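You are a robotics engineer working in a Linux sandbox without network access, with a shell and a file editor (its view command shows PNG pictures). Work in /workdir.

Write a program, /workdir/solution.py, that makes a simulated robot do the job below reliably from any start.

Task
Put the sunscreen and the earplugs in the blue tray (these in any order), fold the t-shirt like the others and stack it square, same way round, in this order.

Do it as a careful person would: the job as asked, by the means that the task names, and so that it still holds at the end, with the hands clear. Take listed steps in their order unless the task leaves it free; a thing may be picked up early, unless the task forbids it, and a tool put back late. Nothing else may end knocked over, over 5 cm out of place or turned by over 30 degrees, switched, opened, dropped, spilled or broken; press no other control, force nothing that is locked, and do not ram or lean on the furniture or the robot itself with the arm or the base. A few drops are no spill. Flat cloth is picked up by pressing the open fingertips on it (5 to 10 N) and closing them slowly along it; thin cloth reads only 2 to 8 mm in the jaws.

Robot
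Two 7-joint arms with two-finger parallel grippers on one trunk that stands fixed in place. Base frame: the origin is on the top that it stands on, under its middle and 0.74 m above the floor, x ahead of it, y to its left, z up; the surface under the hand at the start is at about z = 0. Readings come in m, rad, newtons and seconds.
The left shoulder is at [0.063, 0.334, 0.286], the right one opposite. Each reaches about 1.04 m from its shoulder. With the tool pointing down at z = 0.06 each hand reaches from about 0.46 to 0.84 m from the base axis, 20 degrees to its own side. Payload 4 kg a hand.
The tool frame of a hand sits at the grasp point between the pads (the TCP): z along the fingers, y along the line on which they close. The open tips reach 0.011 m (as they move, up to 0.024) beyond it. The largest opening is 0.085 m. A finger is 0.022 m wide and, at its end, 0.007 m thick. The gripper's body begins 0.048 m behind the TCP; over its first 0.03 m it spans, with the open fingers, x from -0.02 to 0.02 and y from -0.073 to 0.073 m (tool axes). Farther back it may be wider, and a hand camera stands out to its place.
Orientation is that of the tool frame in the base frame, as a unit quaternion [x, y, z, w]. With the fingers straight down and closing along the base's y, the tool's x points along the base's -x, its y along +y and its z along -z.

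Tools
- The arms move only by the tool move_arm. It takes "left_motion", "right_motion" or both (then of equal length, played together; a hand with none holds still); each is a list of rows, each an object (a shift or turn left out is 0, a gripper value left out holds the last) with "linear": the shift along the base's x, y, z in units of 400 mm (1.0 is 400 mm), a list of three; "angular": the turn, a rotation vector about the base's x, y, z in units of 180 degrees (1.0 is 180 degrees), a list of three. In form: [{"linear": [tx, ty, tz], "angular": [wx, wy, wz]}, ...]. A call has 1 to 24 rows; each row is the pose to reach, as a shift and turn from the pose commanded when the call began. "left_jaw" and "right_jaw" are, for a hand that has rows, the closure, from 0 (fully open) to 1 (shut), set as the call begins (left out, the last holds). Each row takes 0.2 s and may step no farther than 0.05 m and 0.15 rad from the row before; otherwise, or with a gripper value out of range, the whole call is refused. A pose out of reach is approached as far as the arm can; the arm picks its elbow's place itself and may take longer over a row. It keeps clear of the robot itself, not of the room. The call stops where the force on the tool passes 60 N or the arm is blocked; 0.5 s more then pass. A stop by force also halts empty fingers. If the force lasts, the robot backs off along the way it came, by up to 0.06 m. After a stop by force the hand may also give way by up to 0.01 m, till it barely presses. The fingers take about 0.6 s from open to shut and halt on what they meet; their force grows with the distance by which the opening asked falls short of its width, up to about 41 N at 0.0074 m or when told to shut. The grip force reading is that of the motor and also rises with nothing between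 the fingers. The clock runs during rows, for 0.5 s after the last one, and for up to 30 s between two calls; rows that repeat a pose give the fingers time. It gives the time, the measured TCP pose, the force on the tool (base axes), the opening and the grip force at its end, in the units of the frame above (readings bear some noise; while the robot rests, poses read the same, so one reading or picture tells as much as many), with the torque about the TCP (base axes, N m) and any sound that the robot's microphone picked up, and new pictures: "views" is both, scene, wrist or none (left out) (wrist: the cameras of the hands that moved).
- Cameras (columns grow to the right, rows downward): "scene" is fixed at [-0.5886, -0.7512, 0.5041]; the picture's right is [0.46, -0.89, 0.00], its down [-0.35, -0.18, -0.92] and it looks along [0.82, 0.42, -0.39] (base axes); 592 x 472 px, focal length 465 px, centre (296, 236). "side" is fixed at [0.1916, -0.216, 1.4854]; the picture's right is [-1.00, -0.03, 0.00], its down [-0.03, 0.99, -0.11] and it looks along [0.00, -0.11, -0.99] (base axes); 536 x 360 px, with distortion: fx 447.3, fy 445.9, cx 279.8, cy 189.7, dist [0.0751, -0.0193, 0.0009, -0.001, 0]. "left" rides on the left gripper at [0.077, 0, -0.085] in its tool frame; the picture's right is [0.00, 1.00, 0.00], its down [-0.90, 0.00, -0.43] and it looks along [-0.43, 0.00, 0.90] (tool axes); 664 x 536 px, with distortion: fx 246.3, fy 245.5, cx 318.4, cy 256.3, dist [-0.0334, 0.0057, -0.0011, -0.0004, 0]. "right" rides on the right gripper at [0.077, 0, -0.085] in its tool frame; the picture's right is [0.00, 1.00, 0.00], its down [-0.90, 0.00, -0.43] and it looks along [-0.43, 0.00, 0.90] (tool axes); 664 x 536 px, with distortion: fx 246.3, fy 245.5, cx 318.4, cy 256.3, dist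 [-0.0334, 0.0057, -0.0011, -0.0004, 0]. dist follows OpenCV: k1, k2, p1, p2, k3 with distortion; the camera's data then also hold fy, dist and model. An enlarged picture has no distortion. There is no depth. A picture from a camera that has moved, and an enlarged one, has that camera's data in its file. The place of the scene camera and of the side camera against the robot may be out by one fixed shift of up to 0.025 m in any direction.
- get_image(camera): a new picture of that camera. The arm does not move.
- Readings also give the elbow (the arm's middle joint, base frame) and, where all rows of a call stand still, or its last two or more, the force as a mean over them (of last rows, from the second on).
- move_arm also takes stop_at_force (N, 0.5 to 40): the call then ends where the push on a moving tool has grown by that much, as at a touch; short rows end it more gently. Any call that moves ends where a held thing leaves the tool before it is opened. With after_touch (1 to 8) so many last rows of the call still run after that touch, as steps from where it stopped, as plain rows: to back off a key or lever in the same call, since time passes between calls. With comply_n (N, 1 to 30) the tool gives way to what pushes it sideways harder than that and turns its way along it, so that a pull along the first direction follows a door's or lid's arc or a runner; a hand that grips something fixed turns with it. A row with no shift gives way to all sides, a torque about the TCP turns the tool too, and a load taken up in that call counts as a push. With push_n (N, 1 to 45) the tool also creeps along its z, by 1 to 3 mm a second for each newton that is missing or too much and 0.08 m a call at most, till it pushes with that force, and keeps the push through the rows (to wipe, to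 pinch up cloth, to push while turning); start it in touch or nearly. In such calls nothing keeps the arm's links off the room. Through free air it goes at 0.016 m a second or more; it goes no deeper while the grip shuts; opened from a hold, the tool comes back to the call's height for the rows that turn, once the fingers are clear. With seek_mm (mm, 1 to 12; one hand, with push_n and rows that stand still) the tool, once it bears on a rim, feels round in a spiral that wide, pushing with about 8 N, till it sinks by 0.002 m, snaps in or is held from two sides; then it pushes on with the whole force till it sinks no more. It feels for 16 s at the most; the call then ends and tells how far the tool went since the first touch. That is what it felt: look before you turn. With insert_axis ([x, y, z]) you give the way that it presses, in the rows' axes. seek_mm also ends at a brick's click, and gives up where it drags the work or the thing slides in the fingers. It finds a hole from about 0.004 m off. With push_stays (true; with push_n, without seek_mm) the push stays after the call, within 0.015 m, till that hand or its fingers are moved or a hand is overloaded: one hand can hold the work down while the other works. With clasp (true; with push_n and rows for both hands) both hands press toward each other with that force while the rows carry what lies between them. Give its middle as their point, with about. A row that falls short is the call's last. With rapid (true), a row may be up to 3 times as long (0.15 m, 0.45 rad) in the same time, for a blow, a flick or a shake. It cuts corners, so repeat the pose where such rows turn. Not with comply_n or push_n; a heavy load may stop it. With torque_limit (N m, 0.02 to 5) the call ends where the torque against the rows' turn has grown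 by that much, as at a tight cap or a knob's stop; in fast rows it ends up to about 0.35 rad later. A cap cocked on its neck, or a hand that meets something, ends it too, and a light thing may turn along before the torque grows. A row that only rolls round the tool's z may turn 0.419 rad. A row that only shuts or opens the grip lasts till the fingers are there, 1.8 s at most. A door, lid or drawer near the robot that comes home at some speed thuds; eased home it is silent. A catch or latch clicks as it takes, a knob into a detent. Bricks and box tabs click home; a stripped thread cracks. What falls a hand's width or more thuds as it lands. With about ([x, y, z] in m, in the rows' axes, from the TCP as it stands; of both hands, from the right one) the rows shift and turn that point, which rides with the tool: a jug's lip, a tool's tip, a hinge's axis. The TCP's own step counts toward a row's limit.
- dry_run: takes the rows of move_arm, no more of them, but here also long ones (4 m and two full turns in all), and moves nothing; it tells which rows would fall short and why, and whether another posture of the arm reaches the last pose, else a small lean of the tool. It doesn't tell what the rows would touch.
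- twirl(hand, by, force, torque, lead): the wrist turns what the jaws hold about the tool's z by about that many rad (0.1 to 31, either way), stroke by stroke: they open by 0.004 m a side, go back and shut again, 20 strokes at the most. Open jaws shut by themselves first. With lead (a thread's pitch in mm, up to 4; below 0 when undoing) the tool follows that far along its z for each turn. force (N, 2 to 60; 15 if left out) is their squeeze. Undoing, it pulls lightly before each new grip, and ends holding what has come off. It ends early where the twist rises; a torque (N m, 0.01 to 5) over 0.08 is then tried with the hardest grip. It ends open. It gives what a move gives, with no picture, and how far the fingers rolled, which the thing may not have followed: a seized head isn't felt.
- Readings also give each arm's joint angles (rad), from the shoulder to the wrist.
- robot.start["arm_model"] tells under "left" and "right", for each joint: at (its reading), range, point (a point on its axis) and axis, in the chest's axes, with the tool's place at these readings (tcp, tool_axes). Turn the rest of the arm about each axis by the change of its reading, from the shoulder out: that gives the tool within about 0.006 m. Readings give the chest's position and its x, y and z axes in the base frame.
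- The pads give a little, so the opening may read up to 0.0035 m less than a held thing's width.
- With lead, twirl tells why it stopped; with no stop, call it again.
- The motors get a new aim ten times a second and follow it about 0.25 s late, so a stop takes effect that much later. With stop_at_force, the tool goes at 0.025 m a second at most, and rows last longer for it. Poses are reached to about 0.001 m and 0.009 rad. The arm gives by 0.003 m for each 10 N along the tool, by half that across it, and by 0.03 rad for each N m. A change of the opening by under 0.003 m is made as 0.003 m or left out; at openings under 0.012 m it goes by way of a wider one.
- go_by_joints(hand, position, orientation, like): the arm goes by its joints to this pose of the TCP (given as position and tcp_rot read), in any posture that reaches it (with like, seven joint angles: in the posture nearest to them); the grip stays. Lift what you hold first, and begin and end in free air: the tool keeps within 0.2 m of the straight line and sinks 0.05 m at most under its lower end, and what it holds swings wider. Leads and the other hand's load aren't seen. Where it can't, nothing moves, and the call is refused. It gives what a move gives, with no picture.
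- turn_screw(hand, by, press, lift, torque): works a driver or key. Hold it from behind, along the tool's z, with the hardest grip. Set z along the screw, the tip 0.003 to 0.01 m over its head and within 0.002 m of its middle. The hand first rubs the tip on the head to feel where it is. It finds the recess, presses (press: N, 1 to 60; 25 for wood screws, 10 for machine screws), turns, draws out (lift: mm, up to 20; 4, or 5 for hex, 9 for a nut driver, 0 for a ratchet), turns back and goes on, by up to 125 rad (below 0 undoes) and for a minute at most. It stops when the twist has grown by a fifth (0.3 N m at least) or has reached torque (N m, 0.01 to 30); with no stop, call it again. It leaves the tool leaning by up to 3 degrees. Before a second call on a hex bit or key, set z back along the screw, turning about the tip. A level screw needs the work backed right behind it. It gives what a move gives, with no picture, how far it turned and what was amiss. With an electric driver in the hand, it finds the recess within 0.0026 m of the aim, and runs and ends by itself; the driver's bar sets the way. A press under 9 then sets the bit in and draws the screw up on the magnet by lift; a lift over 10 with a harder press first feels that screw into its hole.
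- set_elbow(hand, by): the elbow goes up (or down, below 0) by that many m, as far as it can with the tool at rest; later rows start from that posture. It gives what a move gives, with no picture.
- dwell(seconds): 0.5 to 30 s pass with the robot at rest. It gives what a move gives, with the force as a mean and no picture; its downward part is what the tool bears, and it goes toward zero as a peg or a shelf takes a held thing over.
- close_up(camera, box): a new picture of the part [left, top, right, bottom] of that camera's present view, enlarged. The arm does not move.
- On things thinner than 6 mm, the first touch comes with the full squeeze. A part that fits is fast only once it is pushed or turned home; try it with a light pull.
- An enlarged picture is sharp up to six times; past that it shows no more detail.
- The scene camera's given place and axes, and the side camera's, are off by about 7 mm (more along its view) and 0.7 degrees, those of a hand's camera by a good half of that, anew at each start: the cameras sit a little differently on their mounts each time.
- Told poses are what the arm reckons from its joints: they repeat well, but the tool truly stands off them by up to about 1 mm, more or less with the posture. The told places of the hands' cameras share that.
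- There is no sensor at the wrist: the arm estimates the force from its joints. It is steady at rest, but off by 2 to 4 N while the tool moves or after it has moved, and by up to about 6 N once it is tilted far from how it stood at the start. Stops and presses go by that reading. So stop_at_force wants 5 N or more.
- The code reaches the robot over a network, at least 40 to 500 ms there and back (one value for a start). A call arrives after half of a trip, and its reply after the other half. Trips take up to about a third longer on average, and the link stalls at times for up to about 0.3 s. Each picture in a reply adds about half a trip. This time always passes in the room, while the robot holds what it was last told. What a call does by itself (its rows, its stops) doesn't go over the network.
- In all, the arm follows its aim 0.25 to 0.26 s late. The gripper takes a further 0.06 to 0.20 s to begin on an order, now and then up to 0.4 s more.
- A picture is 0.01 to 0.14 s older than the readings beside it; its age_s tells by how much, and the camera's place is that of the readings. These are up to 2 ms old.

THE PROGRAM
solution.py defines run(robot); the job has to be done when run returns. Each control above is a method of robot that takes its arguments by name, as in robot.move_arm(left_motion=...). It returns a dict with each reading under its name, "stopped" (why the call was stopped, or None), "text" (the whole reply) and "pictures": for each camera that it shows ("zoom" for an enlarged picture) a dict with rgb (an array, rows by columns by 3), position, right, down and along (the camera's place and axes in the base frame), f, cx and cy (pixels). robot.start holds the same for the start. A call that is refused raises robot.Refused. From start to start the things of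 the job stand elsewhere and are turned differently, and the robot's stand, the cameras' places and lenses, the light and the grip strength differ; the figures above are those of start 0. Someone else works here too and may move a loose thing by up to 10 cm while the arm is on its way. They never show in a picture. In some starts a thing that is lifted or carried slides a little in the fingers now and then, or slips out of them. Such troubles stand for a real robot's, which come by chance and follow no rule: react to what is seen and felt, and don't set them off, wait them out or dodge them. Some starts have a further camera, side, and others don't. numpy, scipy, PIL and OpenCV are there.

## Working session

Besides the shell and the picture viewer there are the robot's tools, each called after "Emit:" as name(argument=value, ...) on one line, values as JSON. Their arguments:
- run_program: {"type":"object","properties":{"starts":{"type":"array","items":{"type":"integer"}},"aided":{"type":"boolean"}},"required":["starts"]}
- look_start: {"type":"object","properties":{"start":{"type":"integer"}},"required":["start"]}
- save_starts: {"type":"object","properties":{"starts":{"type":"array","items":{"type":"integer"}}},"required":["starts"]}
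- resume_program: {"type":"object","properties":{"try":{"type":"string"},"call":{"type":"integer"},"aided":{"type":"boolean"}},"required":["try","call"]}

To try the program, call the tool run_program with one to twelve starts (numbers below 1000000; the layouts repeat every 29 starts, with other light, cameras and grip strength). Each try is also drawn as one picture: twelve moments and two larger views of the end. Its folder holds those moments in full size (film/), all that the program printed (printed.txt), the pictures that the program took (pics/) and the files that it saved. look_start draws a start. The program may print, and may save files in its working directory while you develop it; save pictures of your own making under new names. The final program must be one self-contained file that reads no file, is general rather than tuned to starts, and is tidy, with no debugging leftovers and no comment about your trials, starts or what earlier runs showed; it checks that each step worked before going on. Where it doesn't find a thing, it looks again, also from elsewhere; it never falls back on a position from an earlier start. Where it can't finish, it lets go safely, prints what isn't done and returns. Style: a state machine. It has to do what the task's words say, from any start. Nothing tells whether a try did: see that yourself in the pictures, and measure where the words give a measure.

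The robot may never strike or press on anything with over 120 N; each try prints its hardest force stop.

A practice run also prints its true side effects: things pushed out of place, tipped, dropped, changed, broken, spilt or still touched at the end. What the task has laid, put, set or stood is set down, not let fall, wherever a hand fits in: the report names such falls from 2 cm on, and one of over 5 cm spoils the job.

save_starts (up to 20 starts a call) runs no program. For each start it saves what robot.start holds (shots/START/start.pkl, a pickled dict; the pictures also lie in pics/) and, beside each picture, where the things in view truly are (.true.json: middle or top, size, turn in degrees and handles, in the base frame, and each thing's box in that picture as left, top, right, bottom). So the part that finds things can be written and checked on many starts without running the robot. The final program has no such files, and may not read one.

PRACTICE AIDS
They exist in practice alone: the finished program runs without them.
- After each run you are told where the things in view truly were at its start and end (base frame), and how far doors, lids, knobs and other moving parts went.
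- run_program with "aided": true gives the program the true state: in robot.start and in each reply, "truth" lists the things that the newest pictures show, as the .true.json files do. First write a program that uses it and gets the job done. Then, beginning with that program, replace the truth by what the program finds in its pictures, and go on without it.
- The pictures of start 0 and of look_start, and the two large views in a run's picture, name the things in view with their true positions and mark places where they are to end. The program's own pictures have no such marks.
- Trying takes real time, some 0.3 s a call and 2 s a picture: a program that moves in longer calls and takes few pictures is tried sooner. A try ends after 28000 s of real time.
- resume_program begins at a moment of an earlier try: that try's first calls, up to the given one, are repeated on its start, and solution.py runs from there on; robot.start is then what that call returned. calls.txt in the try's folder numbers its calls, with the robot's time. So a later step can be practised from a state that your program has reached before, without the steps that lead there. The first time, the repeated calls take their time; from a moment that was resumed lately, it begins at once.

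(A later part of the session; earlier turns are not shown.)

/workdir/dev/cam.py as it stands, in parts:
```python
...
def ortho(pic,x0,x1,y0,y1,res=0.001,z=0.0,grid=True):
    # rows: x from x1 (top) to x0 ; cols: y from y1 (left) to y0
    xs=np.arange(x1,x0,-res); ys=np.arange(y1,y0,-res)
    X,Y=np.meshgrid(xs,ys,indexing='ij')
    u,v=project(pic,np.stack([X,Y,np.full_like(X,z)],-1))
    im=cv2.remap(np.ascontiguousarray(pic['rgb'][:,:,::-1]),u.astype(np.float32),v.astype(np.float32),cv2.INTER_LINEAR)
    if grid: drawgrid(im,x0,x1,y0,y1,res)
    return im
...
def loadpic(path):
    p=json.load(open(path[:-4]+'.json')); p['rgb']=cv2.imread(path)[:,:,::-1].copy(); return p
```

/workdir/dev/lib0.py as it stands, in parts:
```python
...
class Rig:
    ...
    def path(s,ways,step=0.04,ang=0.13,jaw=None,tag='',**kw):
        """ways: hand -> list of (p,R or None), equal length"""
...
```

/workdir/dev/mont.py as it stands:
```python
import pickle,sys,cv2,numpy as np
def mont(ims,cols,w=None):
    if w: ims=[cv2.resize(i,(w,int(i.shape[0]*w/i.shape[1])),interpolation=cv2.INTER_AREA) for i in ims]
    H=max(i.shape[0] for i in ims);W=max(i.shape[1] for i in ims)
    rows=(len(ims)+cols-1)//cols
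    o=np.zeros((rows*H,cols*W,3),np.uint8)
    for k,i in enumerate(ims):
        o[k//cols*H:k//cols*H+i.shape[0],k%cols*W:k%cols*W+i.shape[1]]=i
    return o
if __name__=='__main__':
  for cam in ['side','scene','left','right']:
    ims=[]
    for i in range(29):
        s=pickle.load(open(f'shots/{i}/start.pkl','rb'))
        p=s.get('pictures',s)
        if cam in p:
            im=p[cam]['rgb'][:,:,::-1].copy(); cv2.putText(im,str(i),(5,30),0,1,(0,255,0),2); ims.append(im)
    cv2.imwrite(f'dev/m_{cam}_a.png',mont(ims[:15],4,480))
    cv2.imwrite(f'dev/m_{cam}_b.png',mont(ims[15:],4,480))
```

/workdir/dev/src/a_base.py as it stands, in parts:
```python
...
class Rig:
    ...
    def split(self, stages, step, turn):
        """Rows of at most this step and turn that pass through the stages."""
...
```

View /workdir/runs/013_start23/film.png

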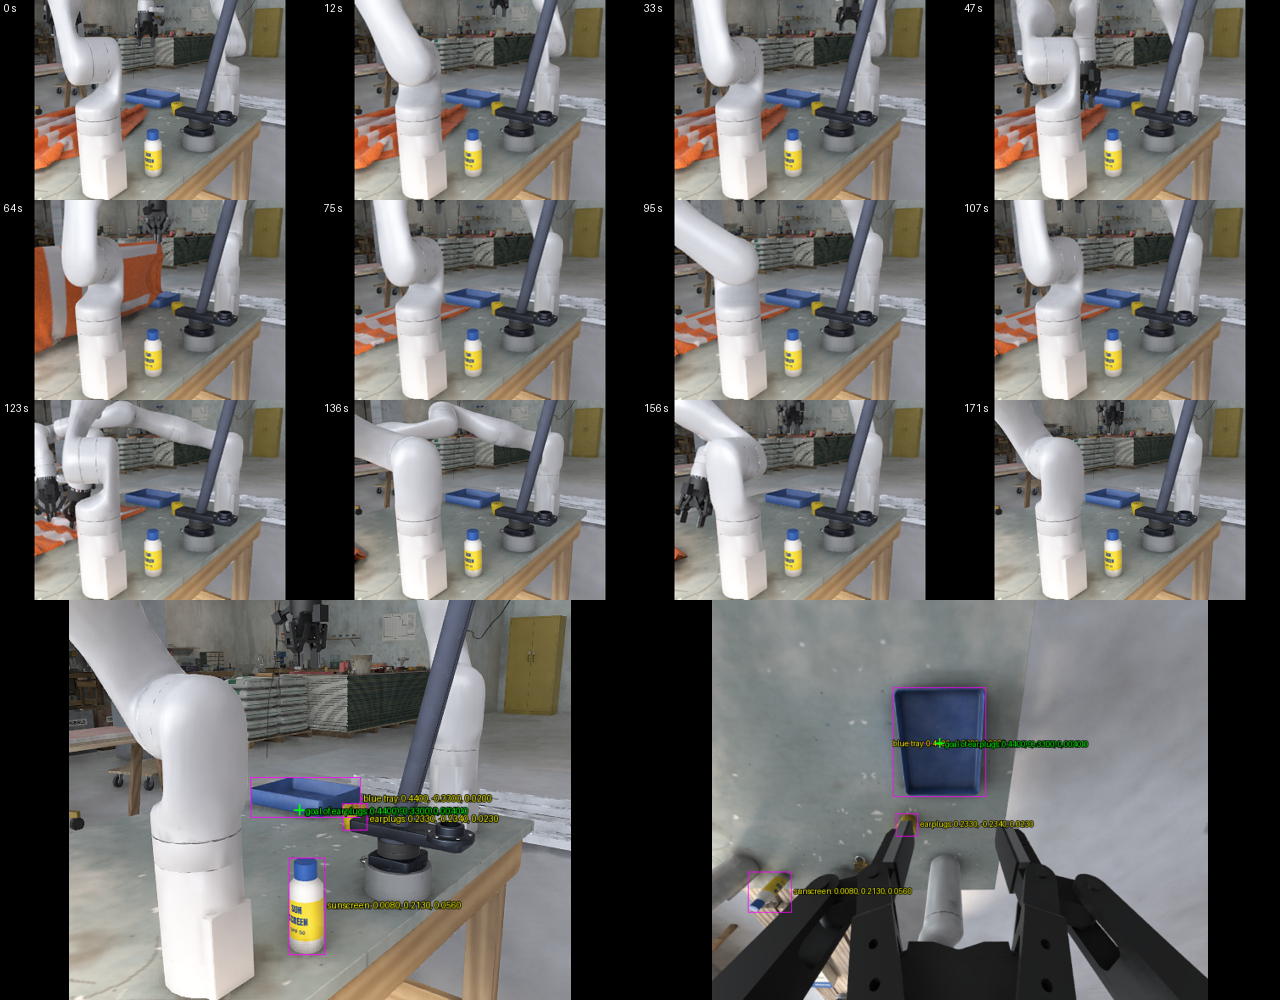

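```bash
cd /workdir/runs; cut -c1-230 013_start23/log.txt | grep -v "like" | sed -n 12,140p; ls 013_start23/pics | tr '\n' ' '
```

```text
      Box(centre=array([ 0.43899995, -0.32900003,  0.        ]), yaw=0.0, length=0.2199999351501465, width=0.16799996387958527, top=0.04) Box(centre=array([0.40826499, 0.71220821, 0.        ]), yaw=11.592185020446777, length=0.357
      STATE fold_sides
[15 t=33.5 w=67] | l [0.45, 0.345, 0.42] F[0.1, 0.8, -0.6] o85.1 g0 | r [0.27, -0.579, 0.34] F[0.3, 0.9, -0.6] o85.1 g0 
[16 t=38.0 w=74] | l [0.45, 0.344, 0.42] F[-0.1, 1.0, -0.5] o85.1 g0 | r [0.45, -0.006, 0.42] F[0.7, 1.0, 0.0] o85.1 g0 
[17 t=40.1 w=77] | l [0.3, 0.344, 0.421] F[0.6, 0.4, -2.2] o85.1 g0 | r [0.301, 0.025, 0.42] F[1.3, 0.6, -2.0] o85.1 g0 
[20 t=42.6 w=83] | l [0.499, 0.294, 0.42] F[0.1, 0.7, -1.3] o85.1 g0 | r [0.499, -0.054, 0.421] F[-0.1, 0.0, -1.2] o85.1 g0 
      hem [0.6371, -0.0468, 0.0] shoulder [0.2659, 0.0316, 0.0]
      {'left': (179.51030340903452, array([0., 0., 0.])), 'right': (179.51030340903452, array([-0., -0.,  0.]))}
[23 t=47.1 w=92] | l [0.637, -0.047, 0.1] F[-0.4, 0.3, -1.1] o52.5 g0 | r [0.266, 0.033, 0.101] F[0.6, -0.4, -0.4] o40.3 g0 
[24 t=48.2 w=98] | l [0.637, -0.046, 0.032] F[0.7, -0.4, -1.2] o52.5 g0 | r [0.266, 0.033, 0.032] F[1.0, 0.5, -0.5] o40.3 g0 
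[25 t=50.0 w=118] | l [0.637, -0.047, 0.023] F[-1.1, 0.3, 4.5] o52.5 g0 | r [0.267, 0.033, 0.025] F[0.5, -0.9, 6.4] o40.8 g1 
[26 t=55.5 w=189] | l [0.638, -0.047, 0.026] F[-0.8, 0.2, 4.9] o6.1 g4 | r [0.267, 0.033, 0.026] F[1.0, 0.5, 5.8] o4.5 g10 
[27 t=60.4 w=282] | l [0.549, 0.43, 0.535] F[-0.3, -1.6, -1.1] o3.2 g38 | r [0.55, -0.191, 0.538] F[0.4, 1.4, -0.8] o4.5 g9 
[28 t=64.0 w=342] | l [0.302, 0.438, 0.31] F[0.4, -2.1, -0.6] o3.5 g38 | r [0.305, -0.198, 0.312] F[1.1, 4.2, -0.6] o4.5 g9 
[29 t=68.1 w=415] | l [0.602, 0.437, 0.03] F[-1.6, -1.8, 3.2] o3.5 g38 | r [0.604, -0.198, 0.032] F[-0.8, 4.3, 1.1] o4.5 g9 
[30 t=69.9 w=446] | l [0.602, 0.437, 0.03] F[0.2, 0.5, 0.0] o52.0 g0 | r [0.605, -0.199, 0.03] F[0.2, 1.4, -0.2] o52.0 g0 
[31 t=71.1 w=464] | l [0.603, 0.438, 0.129] F[0.0, 0.9, -0.9] o52.0 g0 | r [0.605, -0.2, 0.13] F[1.1, -0.2, -1.4] o52.0 g0 
[32 t=75.0 w=480] | l [0.443, 0.32, 0.415] F[0.6, 1.5, -0.6] o85.1 g0 | r [0.444, -0.081, 0.417] F[0.9, 0.2, -0.6] o84.8 g0 
      strip Box(centre=array([0.48168164, 0.10805462, 0.        ]), yaw=91.26182019710541, length=0.6976550478935242, width=0.28869700026512146, top=0.0) edges -0.14 0.142 tips [-0.3471, 0.0013]
      STATE fetch_pile
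[35 t=78.2 w=488] | l [0.397, 0.614, 0.416] F[0.8, -0.4, -0.4] o85.1 g0 | r [0.444, -0.081, 0.417] F[0.8, 0.1, -0.7] o84.8 g0 
[37 t=79.8 w=493] | l [0.356, 0.81, 0.416] F[0.0, 0.1, -0.1] o85.1 g0 | r [0.444, -0.081, 0.417] F[0.8, 0.2, -0.6] o84.8 g0 
[39 t=81.8 w=497] | l [0.376, 0.713, 0.416] F[0.1, 0.8, -0.8] o85.1 g0 | r [0.444, -0.081, 0.417] F[0.9, 0.1, -0.7] o84.8 g0 
      pile Box(centre=array([0.40529466, 0.71418869, 0.        ]), yaw=11.592206001281738, length=0.3561640341281891, width=0.2880942482948303, top=np.float64(0.032))
[41 t=86.2 w=505] | l [0.379, 0.913, 0.057] F[-0.1, -0.2, 0.7] o85.1 g0 | r [0.444, -0.081, 0.417] F[0.6, 0.2, -0.7] o84.8 g0 
[42 t=88.4 w=508] | l [0.38, 0.902, 0.016] F[-0.1, 1.1, 2.3] o85.6 g2 | r [0.445, -0.081, 0.417] F[0.7, 0.3, -0.7] o84.8 g0 
[43 t=93.2 w=542] | l [0.418, 0.668, 0.015] F[0.3, 2.1, -0.6] o85.1 g0 | r [0.445, -0.081, 0.417] F[0.6, 0.2, -0.7] o84.8 g0 
[44 t=95.5 w=552] | l [0.418, 0.738, 0.195] F[-1.2, 0.0, 0.8] o85.1 g0 | r [0.444, -0.081, 0.417] F[0.6, 0.2, -0.7] o84.8 g0 
[45 t=99.2 w=559] | l [0.374, 0.41, 0.416] F[0.1, 0.3, 0.4] o85.1 g0 | r [0.444, -0.081, 0.417] F[0.7, 0.2, -0.7] o84.8 g0 
[47 t=101.6 w=564] | l [0.374, 0.609, 0.416] F[0.1, 0.4, -0.8] o85.1 g0 | r [0.445, -0.081, 0.417] F[0.6, 0.2, -0.7] o84.8 g0 
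[49 t=103.6 w=569] | l [0.374, 0.511, 0.415] F[0.1, 0.7, -1.0] o85.1 g0 | r [0.444, -0.081, 0.417] F[0.6, 0.3, -0.6] o84.8 g0 
      pile Box(centre=array([0.42083788, 0.46624187, 0.        ]), yaw=2.8624117374420166, length=0.3696406741142273, width=0.36834236574172974, top=np.float64(0.034))
      STATE stack
[51 t=106.2 w=574] | l [0.445, 0.32, 0.42] F[-0.1, 1.5, 0.0] o85.1 g0 | r [0.445, -0.081, 0.417] F[0.7, 0.3, -0.6] o84.8 g0 
[52 t=107.4 w=575] | l [0.445, 0.321, 0.42] F[0.0, 1.2, -0.1] o85.1 g0 | r [0.445, -0.08, 0.42] F[0.2, 0.1, 0.0] o84.8 g0 
[53 t=108.1 w=577] | l [0.445, 0.321, 0.42] F[-0.1, 1.3, 0.0] o85.1 g0 | r [0.445, -0.08, 0.419] F[0.1, 0.2, 0.0] o84.8 g0 
      strip Box(centre=array([4.82398033e-01, 2.81378627e-04, 0.00000000e+00]), yaw=90.40925553441048, length=0.4797163565158844, width=0.28424992752075195, top=0.0) edges -0.139 0.141 tips [-0.2383, -0.0019]
      middle [0.4806, 0.142, 0.0] 180.40925553441048 {'left': (180.40925553441048, array([17.99954082,  0.12857032,  0.        ])), 'right': (156.1078006910144, array([-12.23719152,   5.42078374,   0.        ]))} -87.5468437969684
[56 t=114.5 w=591] | l [0.41, 0.142, 0.1] F[0.2, 1.0, 0.0] o60.0 g0 | r [0.551, 0.143, 0.101] F[0.3, 1.1, -0.7] o60.0 g0 
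[57 t=115.4 w=596] | l [0.41, 0.141, 0.04] F[0.1, 1.6, 0.0] o60.0 g0 | r [0.55, 0.143, 0.04] F[0.1, -0.4, -2.1] o60.0 g0 
[58 t=117.2 w=618] | l [0.416, 0.141, 0.026] F[-1.0, 0.4, 1.5] o60.5 g1 | r [0.548, 0.144, 0.025] F[0.6, -1.6, 6.2] o60.5 g2 
[59 t=122.7 w=679] | l [0.416, 0.141, 0.03] F[-1.1, 0.5, 8.3] o7.2 g22 | r [0.549, 0.147, 0.03] F[1.0, 0.0, 7.8] o6.4 g19 
[60 t=125.8 w=710] | l [0.41, 0.142, 0.456] F[1.5, 1.4, -2.2] o6.7 g22 | r [0.548, 0.14, 0.45] F[0.0, -1.1, -0.2] o6.1 g18 
[61 t=131.4 w=785] | l [0.201, 0.526, 0.455] F[0.2, 0.1, -0.9] o6.7 g21 | r [0.208, 0.383, 0.451] F[2.2, 1.6, -2.1] o6.1 g17 
[62 t=136.1 w=896] | l [0.581, 0.545, 0.075] F[-4.4, 0.0, 10.2] o7.7 g24 | r [0.585, 0.404, 0.073] F[-2.1, 0.7, 5.8] o6.4 g18 
[63 t=139.2 w=958] | l [0.581, 0.545, 0.077] F[-0.3, 0.5, 0.8] o54.7 g0 | r [0.585, 0.405, 0.074] F[3.7, -0.3, -2.5] o54.7 g0 
[64 t=141.1 w=979] | l [0.581, 0.545, 0.17] F[-0.5, 0.5, -0.8] o55.2 g0 | r [0.586, 0.403, 0.166] F[2.9, 0.2, -1.2] o54.7 g0 
[65 t=145.8 w=984] | l [0.462, 0.619, 0.346] F[0.6, -0.2, -1.0] o55.2 g0 | r [0.446, -0.352, 0.342] F[1.9, 0.7, -0.5] o54.7 g0 
[66 t=147.6 w=987] | l [0.394, 0.366, 0.416] F[0.3, 0.5, -0.5] o85.1 g0 | r [0.446, -0.351, 0.342] F[1.4, 0.7, -1.1] o54.7 g0 
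[68 t=150.0 w=991] | l [0.385, 0.565, 0.417] F[-0.1, 0.2, -1.1] o85.1 g0 | r [0.446, -0.351, 0.342] F[1.4, 0.8, -1.0] o54.7 g0 
[70 t=152.0 w=994] | l [0.389, 0.466, 0.417] F[0.1, 0.8, 0.0] o85.1 g0 | r [0.446, -0.351, 0.342] F[1.4, 0.7, -1.1] o54.7 g0 
      pile Box(centre=array([0.41919488, 0.48878905, 0.        ]), yaw=1.5481609106063843, length=0.36235487055778504, width=0.2988645393848419, top=np.float64(0.054))
      STATE return_pile
[72 t=156.0 w=1000] | l [0.42, 0.228, 0.057] F[-0.3, -0.4, -1.3] o85.1 g0 | r [0.446, -0.351, 0.342] F[1.4, 0.7, -1.1] o54.7 g0 
[73 t=158.2 w=1002] | l [0.419, 0.238, 0.016] F[0.4, 0.8, -0.3] o85.1 g0 | r [0.446, -0.351, 0.342] F[1.4, 0.7, -1.0] o54.7 g0 
[74 t=161.3 w=1025] | l [0.424, 0.381, 0.016] F[0.7, -2.1, -1.6] o85.1 g0 | r [0.446, -0.351, 0.342] F[1.4, 0.7, -1.0] o54.7 g0 
[75 t=164.3 w=1053] | l [0.432, 0.518, 0.017] F[-0.1, -1.8, -0.9] o85.1 g0 | r [0.446, -0.351, 0.342] F[1.4, 0.7, -1.0] o54.7 g0 
[76 t=165.8 w=1062] | l [0.447, 0.449, 0.197] F[-0.5, 1.0, -1.0] o85.1 g0 | r [0.446, -0.351, 0.342] F[1.3, 0.7, -1.3] o54.7 g0 
[77 t=168.4 w=1065] | l [0.394, 0.616, 0.417] F[0.5, 0.2, -1.5] o85.1 g0 | r [0.446, -0.351, 0.342] F[1.2, 0.7, -1.3] o54.7 g0 
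[79 t=170.0 w=1068] | l [0.354, 0.813, 0.416] F[0.4, -0.2, -0.3] o85.1 g0 | r [0.446, -0.351, 0.342] F[1.3, 0.7, -1.3] o54.7 g0 
[81 t=171.3 w=1071] | l [0.374, 0.714, 0.417] F[-0.1, 1.1, -0.4] o85.1 g0 | r [0.446, -0.351, 0.342] F[1.2, 0.5, -1.3] o54.7 g0 
      pile Box(centre=array([0.41330767, 0.66546154, 0.        ]), yaw=11.309938430786133, length=0.3628537018299103, width=0.29931205105781555, top=np.float64(0.048))
000_left.json 000_left.png 000_right.json 000_right.png 000_scene.json 000_scene.png 000_side.json 000_side.png 006_left.json 006_left.png 007_right.json 007_right.png 009_left.json 009_left.png 010_right.json 010_right.png 013_left.json 013_left.png 014_right.json 014_right.png 016_left.json 016_left.png 017_right.json 017_right.png 023_left.json 023_left.png 024_right.json 024_right.png 026_left.json 026_left.png 027_right.json 027_right.png 043_left.json 043_left.png 044_right.json 044_right.png 046_left.json 046_left.png 048_left.json 048_left.png 051_left.json 051_left.png 059_left.json 059_left.png 062_left.json 062_left.png 064_left.json 064_left.png 069_left.json 069_left.png 070_right.json 070_right.png 078_scene.json 078_scene.png 079_scene.json 079_scene.png 085_left.json 085_left.png 087_left.json 087_left.png 089_left.json 089_left.png 098_left.json 098_left.png 100_left.json 100_left.png 102_left.json 102_left.png 
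```

```bash
cd /workdir/dev; cat vt.py; cat vv.py; python vv.py 013_start23 3 520 - left:43 left:51 left:64 left:69 left:89 left:102
```

```text
import sys,glob; sys.path.insert(0,'/workdir/dev')
from cam import *; from mont import mont; from vv import runs
# usage: vt.py run cols x0 x1 y0 y1 res z cam:index ...
run,cols=sys.argv[1],int(sys.argv[2]); x0,x1,y0,y1,res,z=map(float,sys.argv[3:9]); ims=[]
for k,s,d in runs(run):
    for a in sys.argv[9:]:
        c,i=a.split(':'); fs=sorted(glob.glob(f'{d}/pics/*_{c}.png'))
        try: im=ortho(loadpic(fs[int(i)]),x0,x1,y0,y1,res,z)
        except IndexError: continue
        cv2.putText(im,f'v{k} s{s} {a}',(30,30),0,0.5,(0,255,0),1); ims.append(im)
cv2.imwrite('/workdir/dev/o.png',mont(ims,cols))
import sys,glob,cv2,re
sys.path.insert(0,'/workdir/dev')
from mont import mont
# usage: vv.py run cols width crop(l,t,r,b or -) cam:index ...   (runs sorted by variant)
def runs(run):
    out=[]
    for d in glob.glob(f'/workdir/runs/{run}_*'):
        try: t=open(d+'/printed.txt').read()
        except Exception: t=''
        m=re.search(r'variant (\d+)',t); out.append((int(m.group(1)) if m else 0,int(re.findall(r'start(\d+)',d)[0]) if 'start' in d else 0,d))
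    return sorted(out)
if __name__=='__main__':
    run,cols,w,crop=sys.argv[1],int(sys.argv[2]),int(sys.argv[3]),sys.argv[4]; ims=[]
    for k,s,d in runs(run):
        for a in sys.argv[5:]:
            c,i=a.split(':'); fs=sorted(glob.glob(f'{d}/pics/*_{c}.png'))
            try: im=cv2.imread(fs[int(i)])
            except IndexError: continue
            if crop!='-': l,t,r,b=map(int,crop.split(',')); im=im[t:b,l:r]
            im=cv2.resize(im,(w,int(im.shape[0]*w/im.shape[1])),interpolation=cv2.INTER_AREA)
            cv2.putText(im,f'v{k} s{s} {a}',(5,15),0,0.5,(0,255,0),1); ims.append(im)
    cv2.imwrite('/workdir/dev/o.png',mont(ims,cols))Traceback (most recent call last):
  File "/workdir/dev/vv.py", line 22, in <module>
    cv2.imwrite('/workdir/dev/o.png',mont(ims,cols))
                                     ~~~~^^^^^^^^^^
  File "/workdir/dev/mont.py", line 4, in mont
    H=max(i.shape[0] for i in ims);W=max(i.shape[1] for i in ims)
ValueError: max() iterable argument is empty
```

View /workdir/dev/o.png

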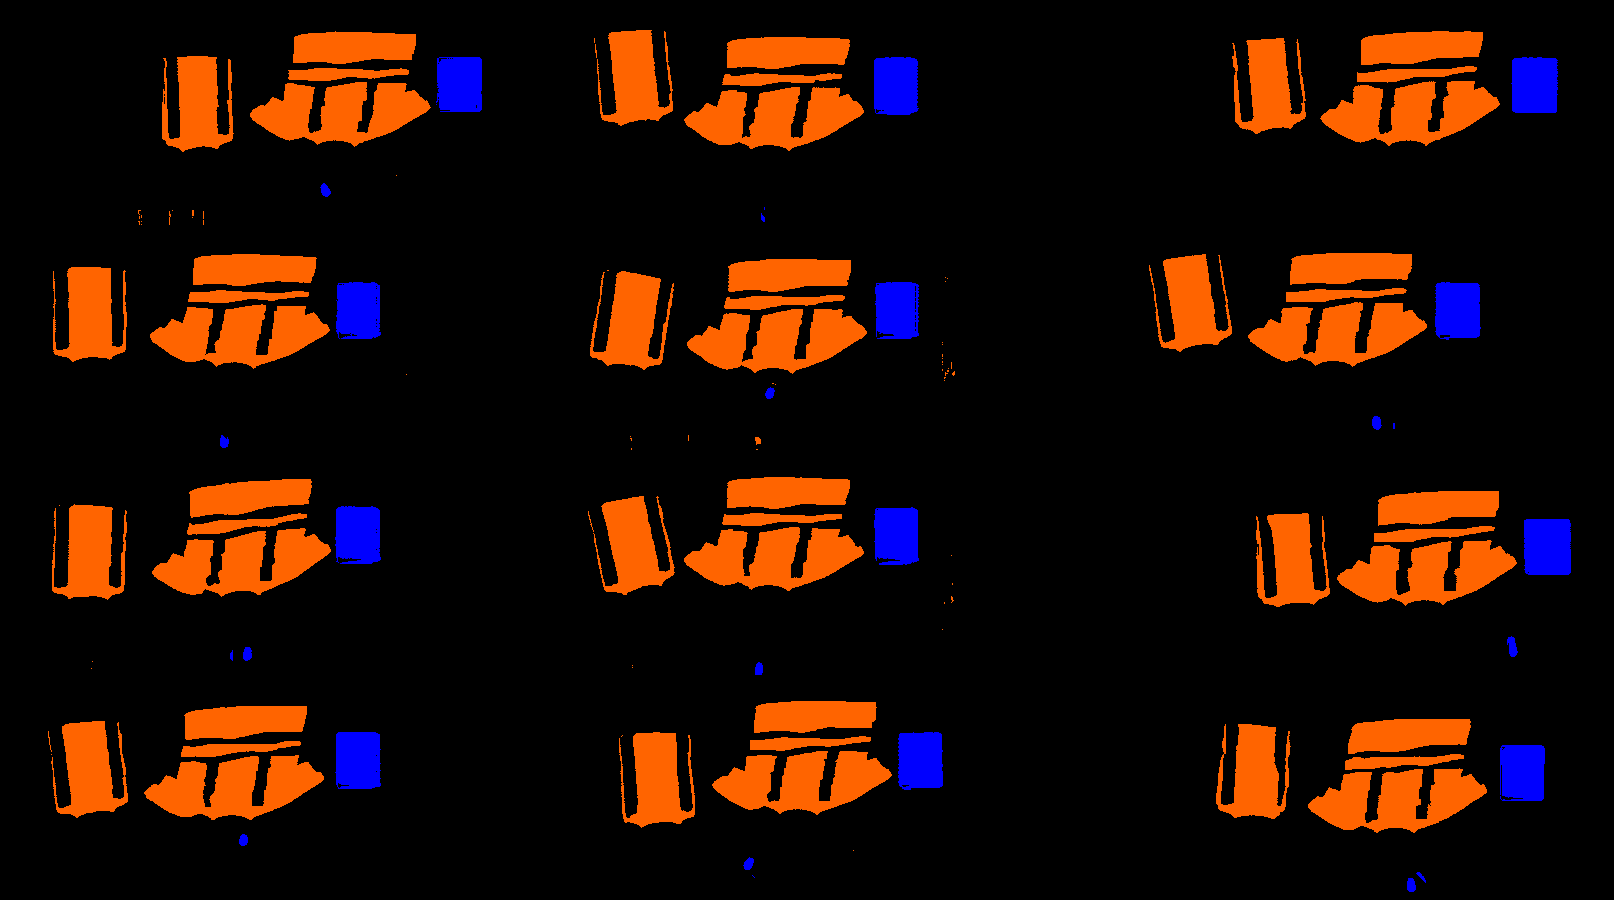

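```bash
cd /workdir/dev; cat > v.py <<'E'
import sys,glob,cv2
sys.path.insert(0,'/workdir/dev')
from mont import mont
# usage: v.py cols width crop|- dir:num,num ...
cols,w,crop=int(sys.argv[1]),int(sys.argv[2]),sys.argv[3]; ims=[]
for a in sys.argv[4:]:
    d,ns=a.split(':'); run,s=d.split('_')
    for n in ns.split(','):
        for f in sorted(glob.glob(f'/workdir/runs/{run}_start{s}/pics/{int(n):03d}_*.png')):
            im=cv2.imread(f)
            if crop!='-': l,t,r,b=map(int,crop.split(',')); im=im[t:b,l:r]
            im=cv2.resize(im,(w,int(im.shape[0]*w/im.shape[1])),interpolation=cv2.INTER_AREA)
            cv2.putText(im,f's{s} {f.split("/")[-1][:-4]}',(5,15),0,0.5,(0,255,0),1); ims.append(im)
cv2.imwrite('/workdir/dev/o.png',mont(ims,cols))
E
python v.py 3 520 0,0,664,420 013_23:43,44,51,64,69,89,102,78,79
```

```text
(no output)
```

View /workdir/dev/o.png

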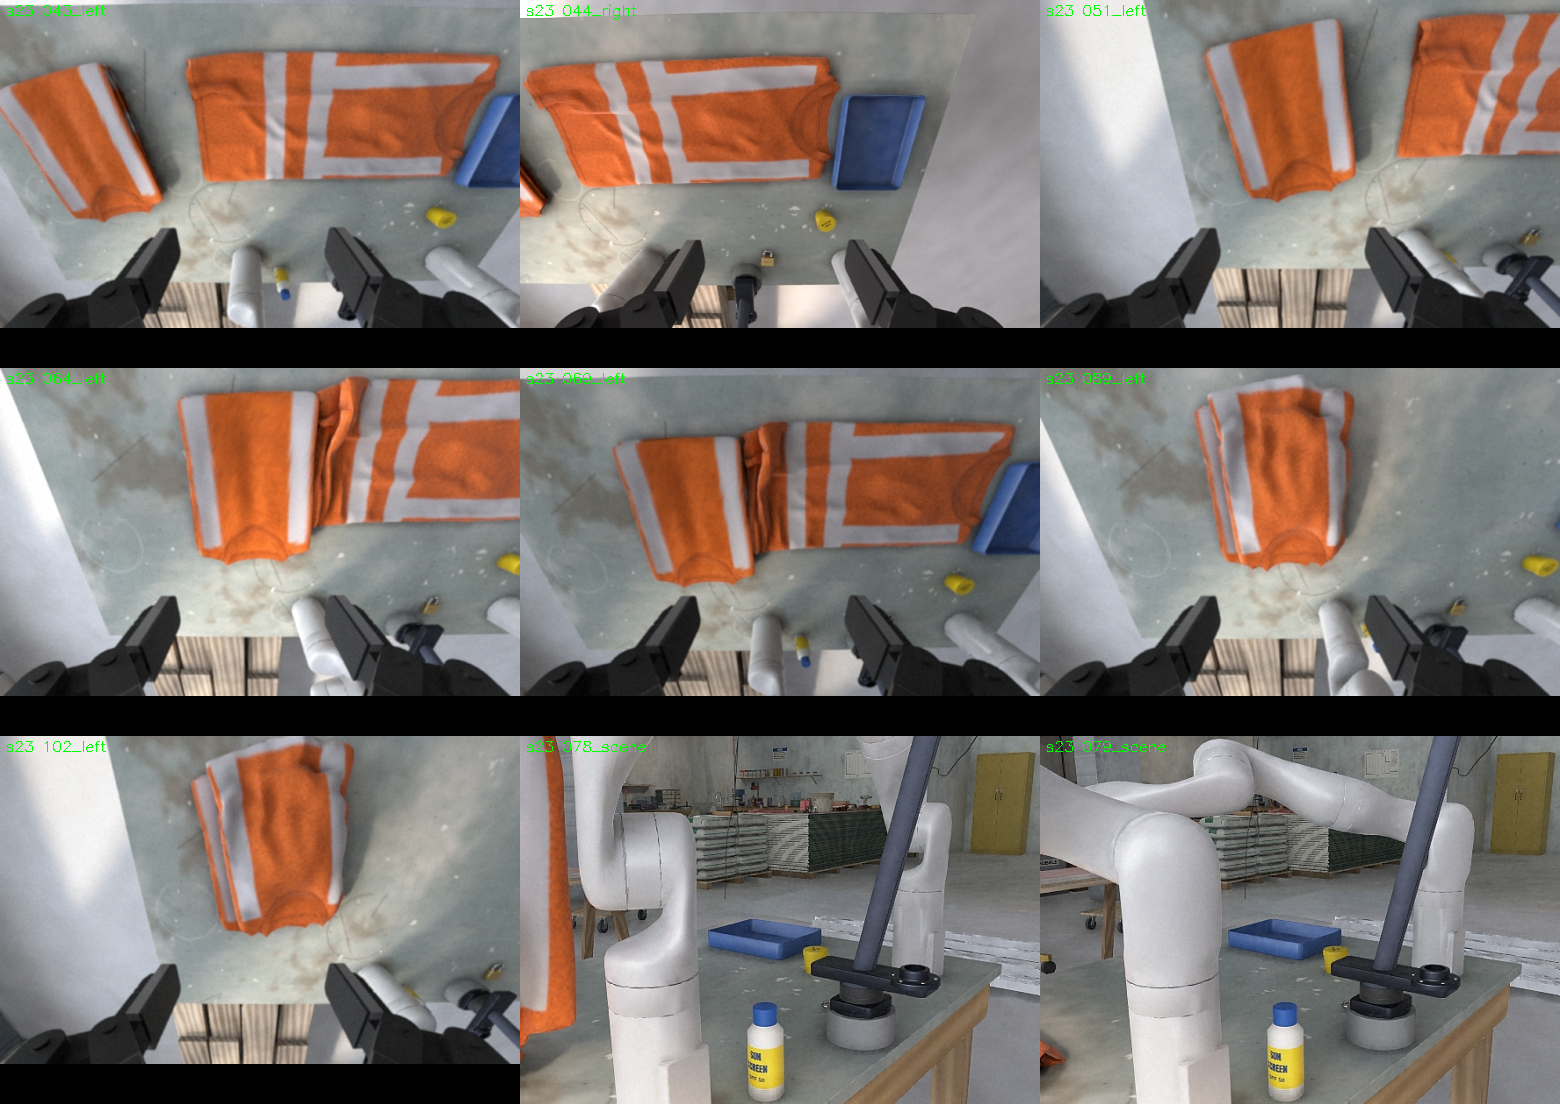

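```bash
cd /workdir/runs; for s in 18 0 8; do echo == $s; cut -c1-220 013_start$s/log.txt | grep -v "like" | sed -n '/ hem /,/strip Box/p' | head -12; done; cd ../dev; python v.py 3 520 0,0,664,420 013_18:24,43,44 013_0:23,43,44
```

```text
== 18
      hem [0.6132, -0.0537, 0.0] shoulder [0.2401, 0.0175, 0.0]
      {'left': (181.71346516158192, array([0., 0., 0.])), 'right': (181.71346516158192, array([-0., -0.,  0.]))}
[23 t=49.3 w=93] | l [0.613, -0.054, 0.1] F[0.8, 0.1, 0.3] o52.4 g0 | r [0.24, 0.018, 0.101] F[-3.2, 0.3, 0.5] o40.4 g0 
[24 t=50.3 w=97] | l [0.614, -0.054, 0.032] F[0.5, 1.8, 0.4] o52.4 g0 | r [0.24, 0.017, 0.032] F[-0.8, 1.3, 4.6] o40.4 g0 
[25 t=52.1 w=114] | l [0.613, -0.054, 0.023] F[0.8, 2.4, 4.3] o52.4 g0 | r [0.24, 0.017, 0.033] F[-0.6, 1.7, 4.8] o40.4 g0 
[26 t=57.7 w=175] | l [0.614, -0.054, 0.026] F[2.2, 1.6, 5.6] o4.8 g6 | r [0.24, 0.018, 0.026] F[-1.2, -1.7, 4.0] o0.0 g26 
[27 t=63.1 w=265] | l [0.548, 0.429, 0.537] F[0.8, 0.3, -1.3] o4.8 g6 | r [0.55, -0.192, 0.538] F[-0.1, -1.5, 0.4] o0.0 g26 
[28 t=67.5 w=340] | l [0.303, 0.436, 0.312] F[2.8, 2.0, 0.0] o4.8 g5 | r [0.305, -0.2, 0.312] F[-0.6, -1.5, 2.7] o0.0 g27 
[29 t=72.3 w=433] | l [0.604, 0.436, 0.032] F[-1.0, 2.5, 5.6] o3.6 g36 | r [0.605, -0.2, 0.031] F[-3.8, 1.1, 4.4] o0.0 g25 
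[30 t=74.5 w=472] | l [0.604, 0.436, 0.033] F[2.0, 1.7, 0.0] o52.0 g0 | r [0.605, -0.2, 0.031] F[-3.8, 1.2, 4.4] o51.6 g0 
[31 t=75.9 w=492] | l [0.603, 0.436, 0.13] F[2.3, 1.3, -0.4] o52.4 g0 | r [0.605, -0.2, 0.131] F[-1.3, -0.5, -0.3] o51.6 g0 
[32 t=79.2 w=501] | l [0.443, 0.318, 0.417] F[1.9, 1.3, 0.3] o85.2 g0 | r [0.445, -0.082, 0.418] F[-2.0, 1.8, 2.1] o85.2 g0 
== 0
      hem [0.6191, -0.4648, 0.0] shoulder [0.2499, -0.3864, 0.0]
      {'right': (179.51030342462573, array([0., 0., 0.])), 'left': (230.0, array([-12.85575219, -15.32088886,   0.        ]))}
[23 t=56.2 w=96] | l [0.251, -0.386, 0.1] F[-2.0, 0.4, 0.2] o40.3 g0 | r [0.619, -0.465, 0.1] F[-1.4, -1.4, 0.5] o52.6 g0 
[24 t=57.5 w=103] | l [0.25, -0.385, 0.031] F[0.0, 1.1, 0.0] o40.3 g0 | r [0.619, -0.465, 0.032] F[-0.3, -2.7, 0.8] o51.8 g0 
[25 t=59.5 w=122] | l [0.249, -0.389, 0.027] F[-0.1, 2.5, 4.7] o40.3 g0 | r [0.619, -0.465, 0.026] F[0.0, -3.2, 0.7] o52.6 g0 
[26 t=65.3 w=191] | l [0.249, -0.39, 0.028] F[1.1, 1.5, 3.9] o2.2 g0 | r [0.621, -0.465, 0.027] F[0.1, -0.5, 5.7] o4.3 g6 
[27 t=70.9 w=295] | l [0.389, 0.097, 0.535] F[-0.8, -0.5, 0.2] o0.0 g33 | r [0.39, -0.524, 0.536] F[1.2, -2.0, 0.2] o4.3 g6 
[28 t=75.5 w=368] | l [0.634, 0.106, 0.31] F[0.1, 1.4, 2.1] o0.0 g33 | r [0.633, -0.532, 0.312] F[-0.4, -0.4, 1.0] o4.3 g5 
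[29 t=79.9 w=445] | l [0.334, 0.105, 0.028] F[-1.5, 1.0, 0.8] o0.0 g33 | r [0.335, -0.532, 0.034] F[2.1, -1.3, 4.4] o4.7 g8 
[30 t=82.8 w=496] | l [0.334, 0.105, 0.028] F[-1.3, 0.9, 0.8] o51.5 g0 | r [0.335, -0.533, 0.034] F[0.6, -1.7, 0.1] o51.8 g0 
[31 t=84.2 w=514] | l [0.334, 0.106, 0.129] F[0.1, 2.4, 0.0] o51.5 g0 | r [0.333, -0.531, 0.13] F[0.8, 0.4, 0.1] o51.8 g0 
[32 t=87.0 w=525] | l [0.434, -0.013, 0.415] F[-0.1, 1.5, 0.0] o85.3 g0 | r [0.433, -0.413, 0.417] F[1.4, -0.7, -0.3] o85.3 g0 
== 8
      hem [0.5794, -0.3781, 0.0] shoulder [0.2041, -0.3165, 0.0]
      {'right': (182.73814091063352, array([0., 0., 0.])), 'left': (230.0, array([-12.85575219, -15.32088886,   0.        ]))}
[23 t=52.0 w=91] | l [0.203, -0.316, 0.1] F[0.5, -1.7, -0.2] o39.6 g0 | r [0.58, -0.377, 0.101] F[0.0, 1.0, -1.0] o52.3 g0 
[24 t=53.1 w=95] | l [0.204, -0.317, 0.032] F[0.4, 0.3, -0.6] o39.6 g0 | r [0.58, -0.377, 0.032] F[0.4, 2.4, 0.8] o52.3 g0 
[25 t=54.9 w=114] | l [0.203, -0.318, 0.027] F[0.9, 1.9, 4.2] o39.6 g0 | r [0.58, -0.377, 0.024] F[0.8, 0.7, 2.3] o52.3 g0 
[26 t=60.5 w=180] | l [0.201, -0.319, 0.028] F[-0.8, -1.0, 5.0] o1.7 g5 | r [0.581, -0.377, 0.027] F[-0.7, 1.0, 5.1] o4.3 g7 
[27 t=64.8 w=252] | l [0.328, 0.121, 0.527] F[0.2, -0.1, -0.1] o0.0 g0 | r [0.451, -0.44, 0.528] F[1.4, 0.6, 0.8] o4.3 g7 stopped in row 18 (left hand): the held thing left the tool; the commanded pose is now the measure
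```

View /workdir/dev/o.png

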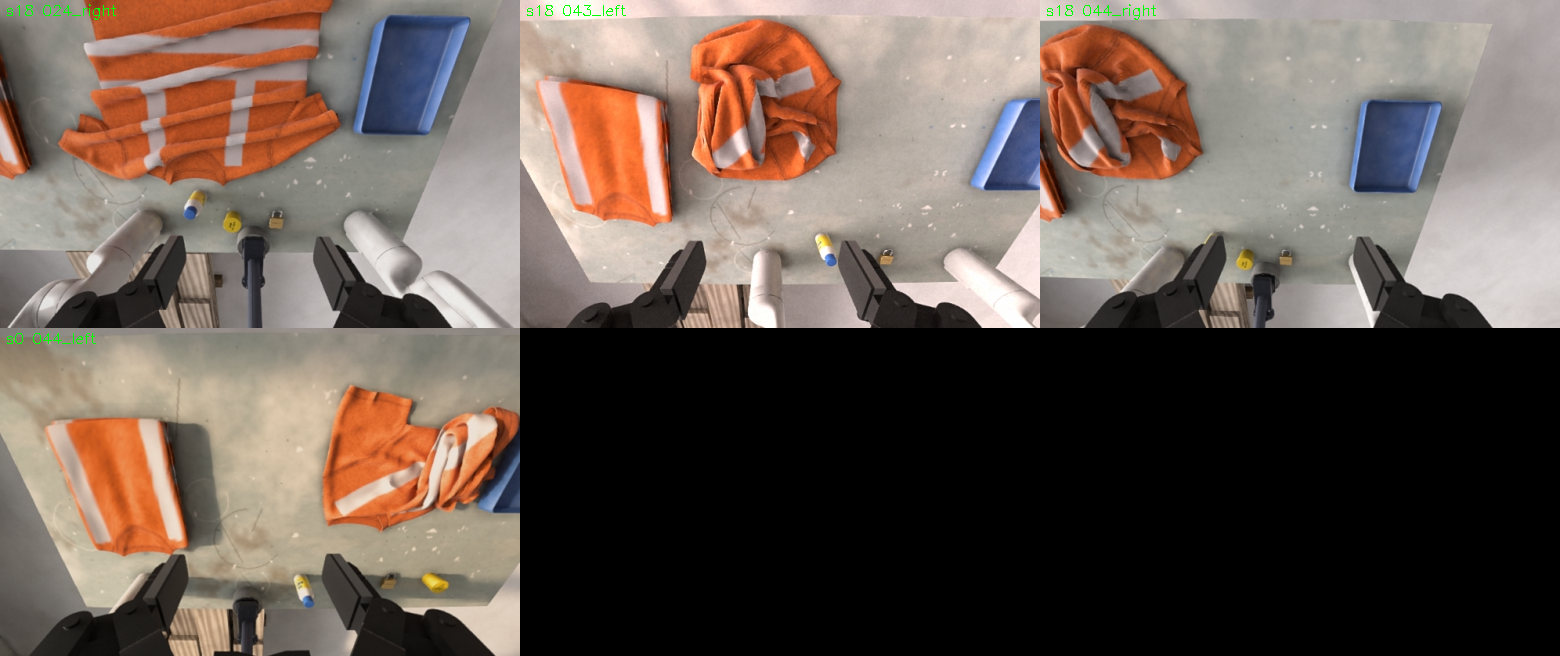

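```bash
cd /workdir/dev; cat cam.py | head -60; ls ../runs/013_start0/pics | grep png | tr '\n' ' '; ls ../runs | sed 's/_.*//' | uniq -c
```

```text
import numpy as np, cv2, json, pickle
def project(pic, P):
    P=np.asarray(P,float)
    d=P-np.asarray(pic['position'])
    z=d@np.asarray(pic['along']); zz=np.where(z>1e-3,z,1e-3)
    x=d@np.asarray(pic['right'])/zz; y=d@np.asarray(pic['down'])/zz
    r2=x*x+y*y
    ok=(z>1e-3)&(r2<4.0)
    if pic.get('dist') is not None:
        k1,k2,p1,p2,k3=pic['dist']
        g=1+k1*r2+k2*r2*r2+k3*r2**3
        x,y=x*g+2*p1*x*y+p2*(r2+2*x*x), y*g+p1*(r2+2*y*y)+2*p2*x*y
    u=pic['f']*x+pic['cx']; v=pic.get('fy',pic['f'])*y+pic['cy']
    return np.where(ok,u,-1e3),np.where(ok,v,-1e3)
def ortho(pic,x0,x1,y0,y1,res=0.001,z=0.0,grid=True):
    # rows: x from x1 (top) to x0 ; cols: y from y1 (left) to y0
    xs=np.arange(x1,x0,-res); ys=np.arange(y1,y0,-res)
    X,Y=np.meshgrid(xs,ys,indexing='ij')
    u,v=project(pic,np.stack([X,Y,np.full_like(X,z)],-1))
    im=cv2.remap(np.ascontiguousarray(pic['rgb'][:,:,::-1]),u.astype(np.float32),v.astype(np.float32),cv2.INTER_LINEAR)
    if grid: drawgrid(im,x0,x1,y0,y1,res)
    return im
def drawgrid(im,x0,x1,y0,y1,res):
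    for x in np.arange(np.ceil(x0*10)/10,x1,0.1):
        for y in np.arange(np.ceil(y0*10)/10,y1,0.1):
            cv2.drawMarker(im,(int(round((y1-y)/res)),int(round((x1-x)/res))),(0,255,0),cv2.MARKER_CROSS,7,1)
        cv2.putText(im,'%.1f'%x,(0,int((x1-x)/res)+4),0,0.4,(255,255,0),1)
    for y in np.arange(np.ceil(y0*10)/10,y1,0.1):
        cv2.putText(im,'%.1f'%y,(int((y1-y)/res)-12,12),0,0.4,(255,255,0),1)
def start(i): return pickle.load(open(f'/workdir/shots/{i}/start.pkl','rb'))
def truth(i):
    import glob
    d={}
    for f in glob.glob(f'/workdir/shots/{i}/pics/*.true.json'):
        for t in json.load(open(f))['things']:
            if 'centre' in t: d[t['name']]=t
    return d
def loadpic(path):
    p=json.load(open(path[:-4]+'.json')); p['rgb']=cv2.imread(path)[:,:,::-1].copy(); return p
000_left.png 000_right.png 000_scene.png 000_side.png 006_left.png 007_right.png 010_left.png 011_right.png 013_left.png 014_right.png 017_left.png 018_right.png 024_left.png 025_right.png 027_left.png 028_right.png 044_left.png 045_right.png 047_left.png 050_left.png 052_left.png 057_left.png 058_right.png       1 003
      1 004
      3 005
     12 006
     12 007
      1 008
     12 009
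      1 010
     12 011
     12 012
      4 013
```

```bash
cd /workdir/dev; python - <<'E'
from cam import *; from mont import mont
ims=[]
for d,f,cy in (('013_start0','025_right',-0.27),('013_start0','024_left',-0.27),):
    p=loadpic(f'/workdir/runs/{d}/pics/{f}.png')
    im=ortho(p,0.15,0.70,cy-0.42,cy+0.42,0.0011,0.003)
    for x,y in ((0.6191,-0.4648),(0.2499,-0.3864),(0.245,-0.10),(0.595,-0.183)):
        cv2.circle(im,(int((cy+0.42-y)/0.0011),int((0.70-x)/0.0011)),6,(255,0,0),2)
    ims.append(im)
cv2.imwrite('o.png',mont(ims,2))
E
```

```text
(no output)
```

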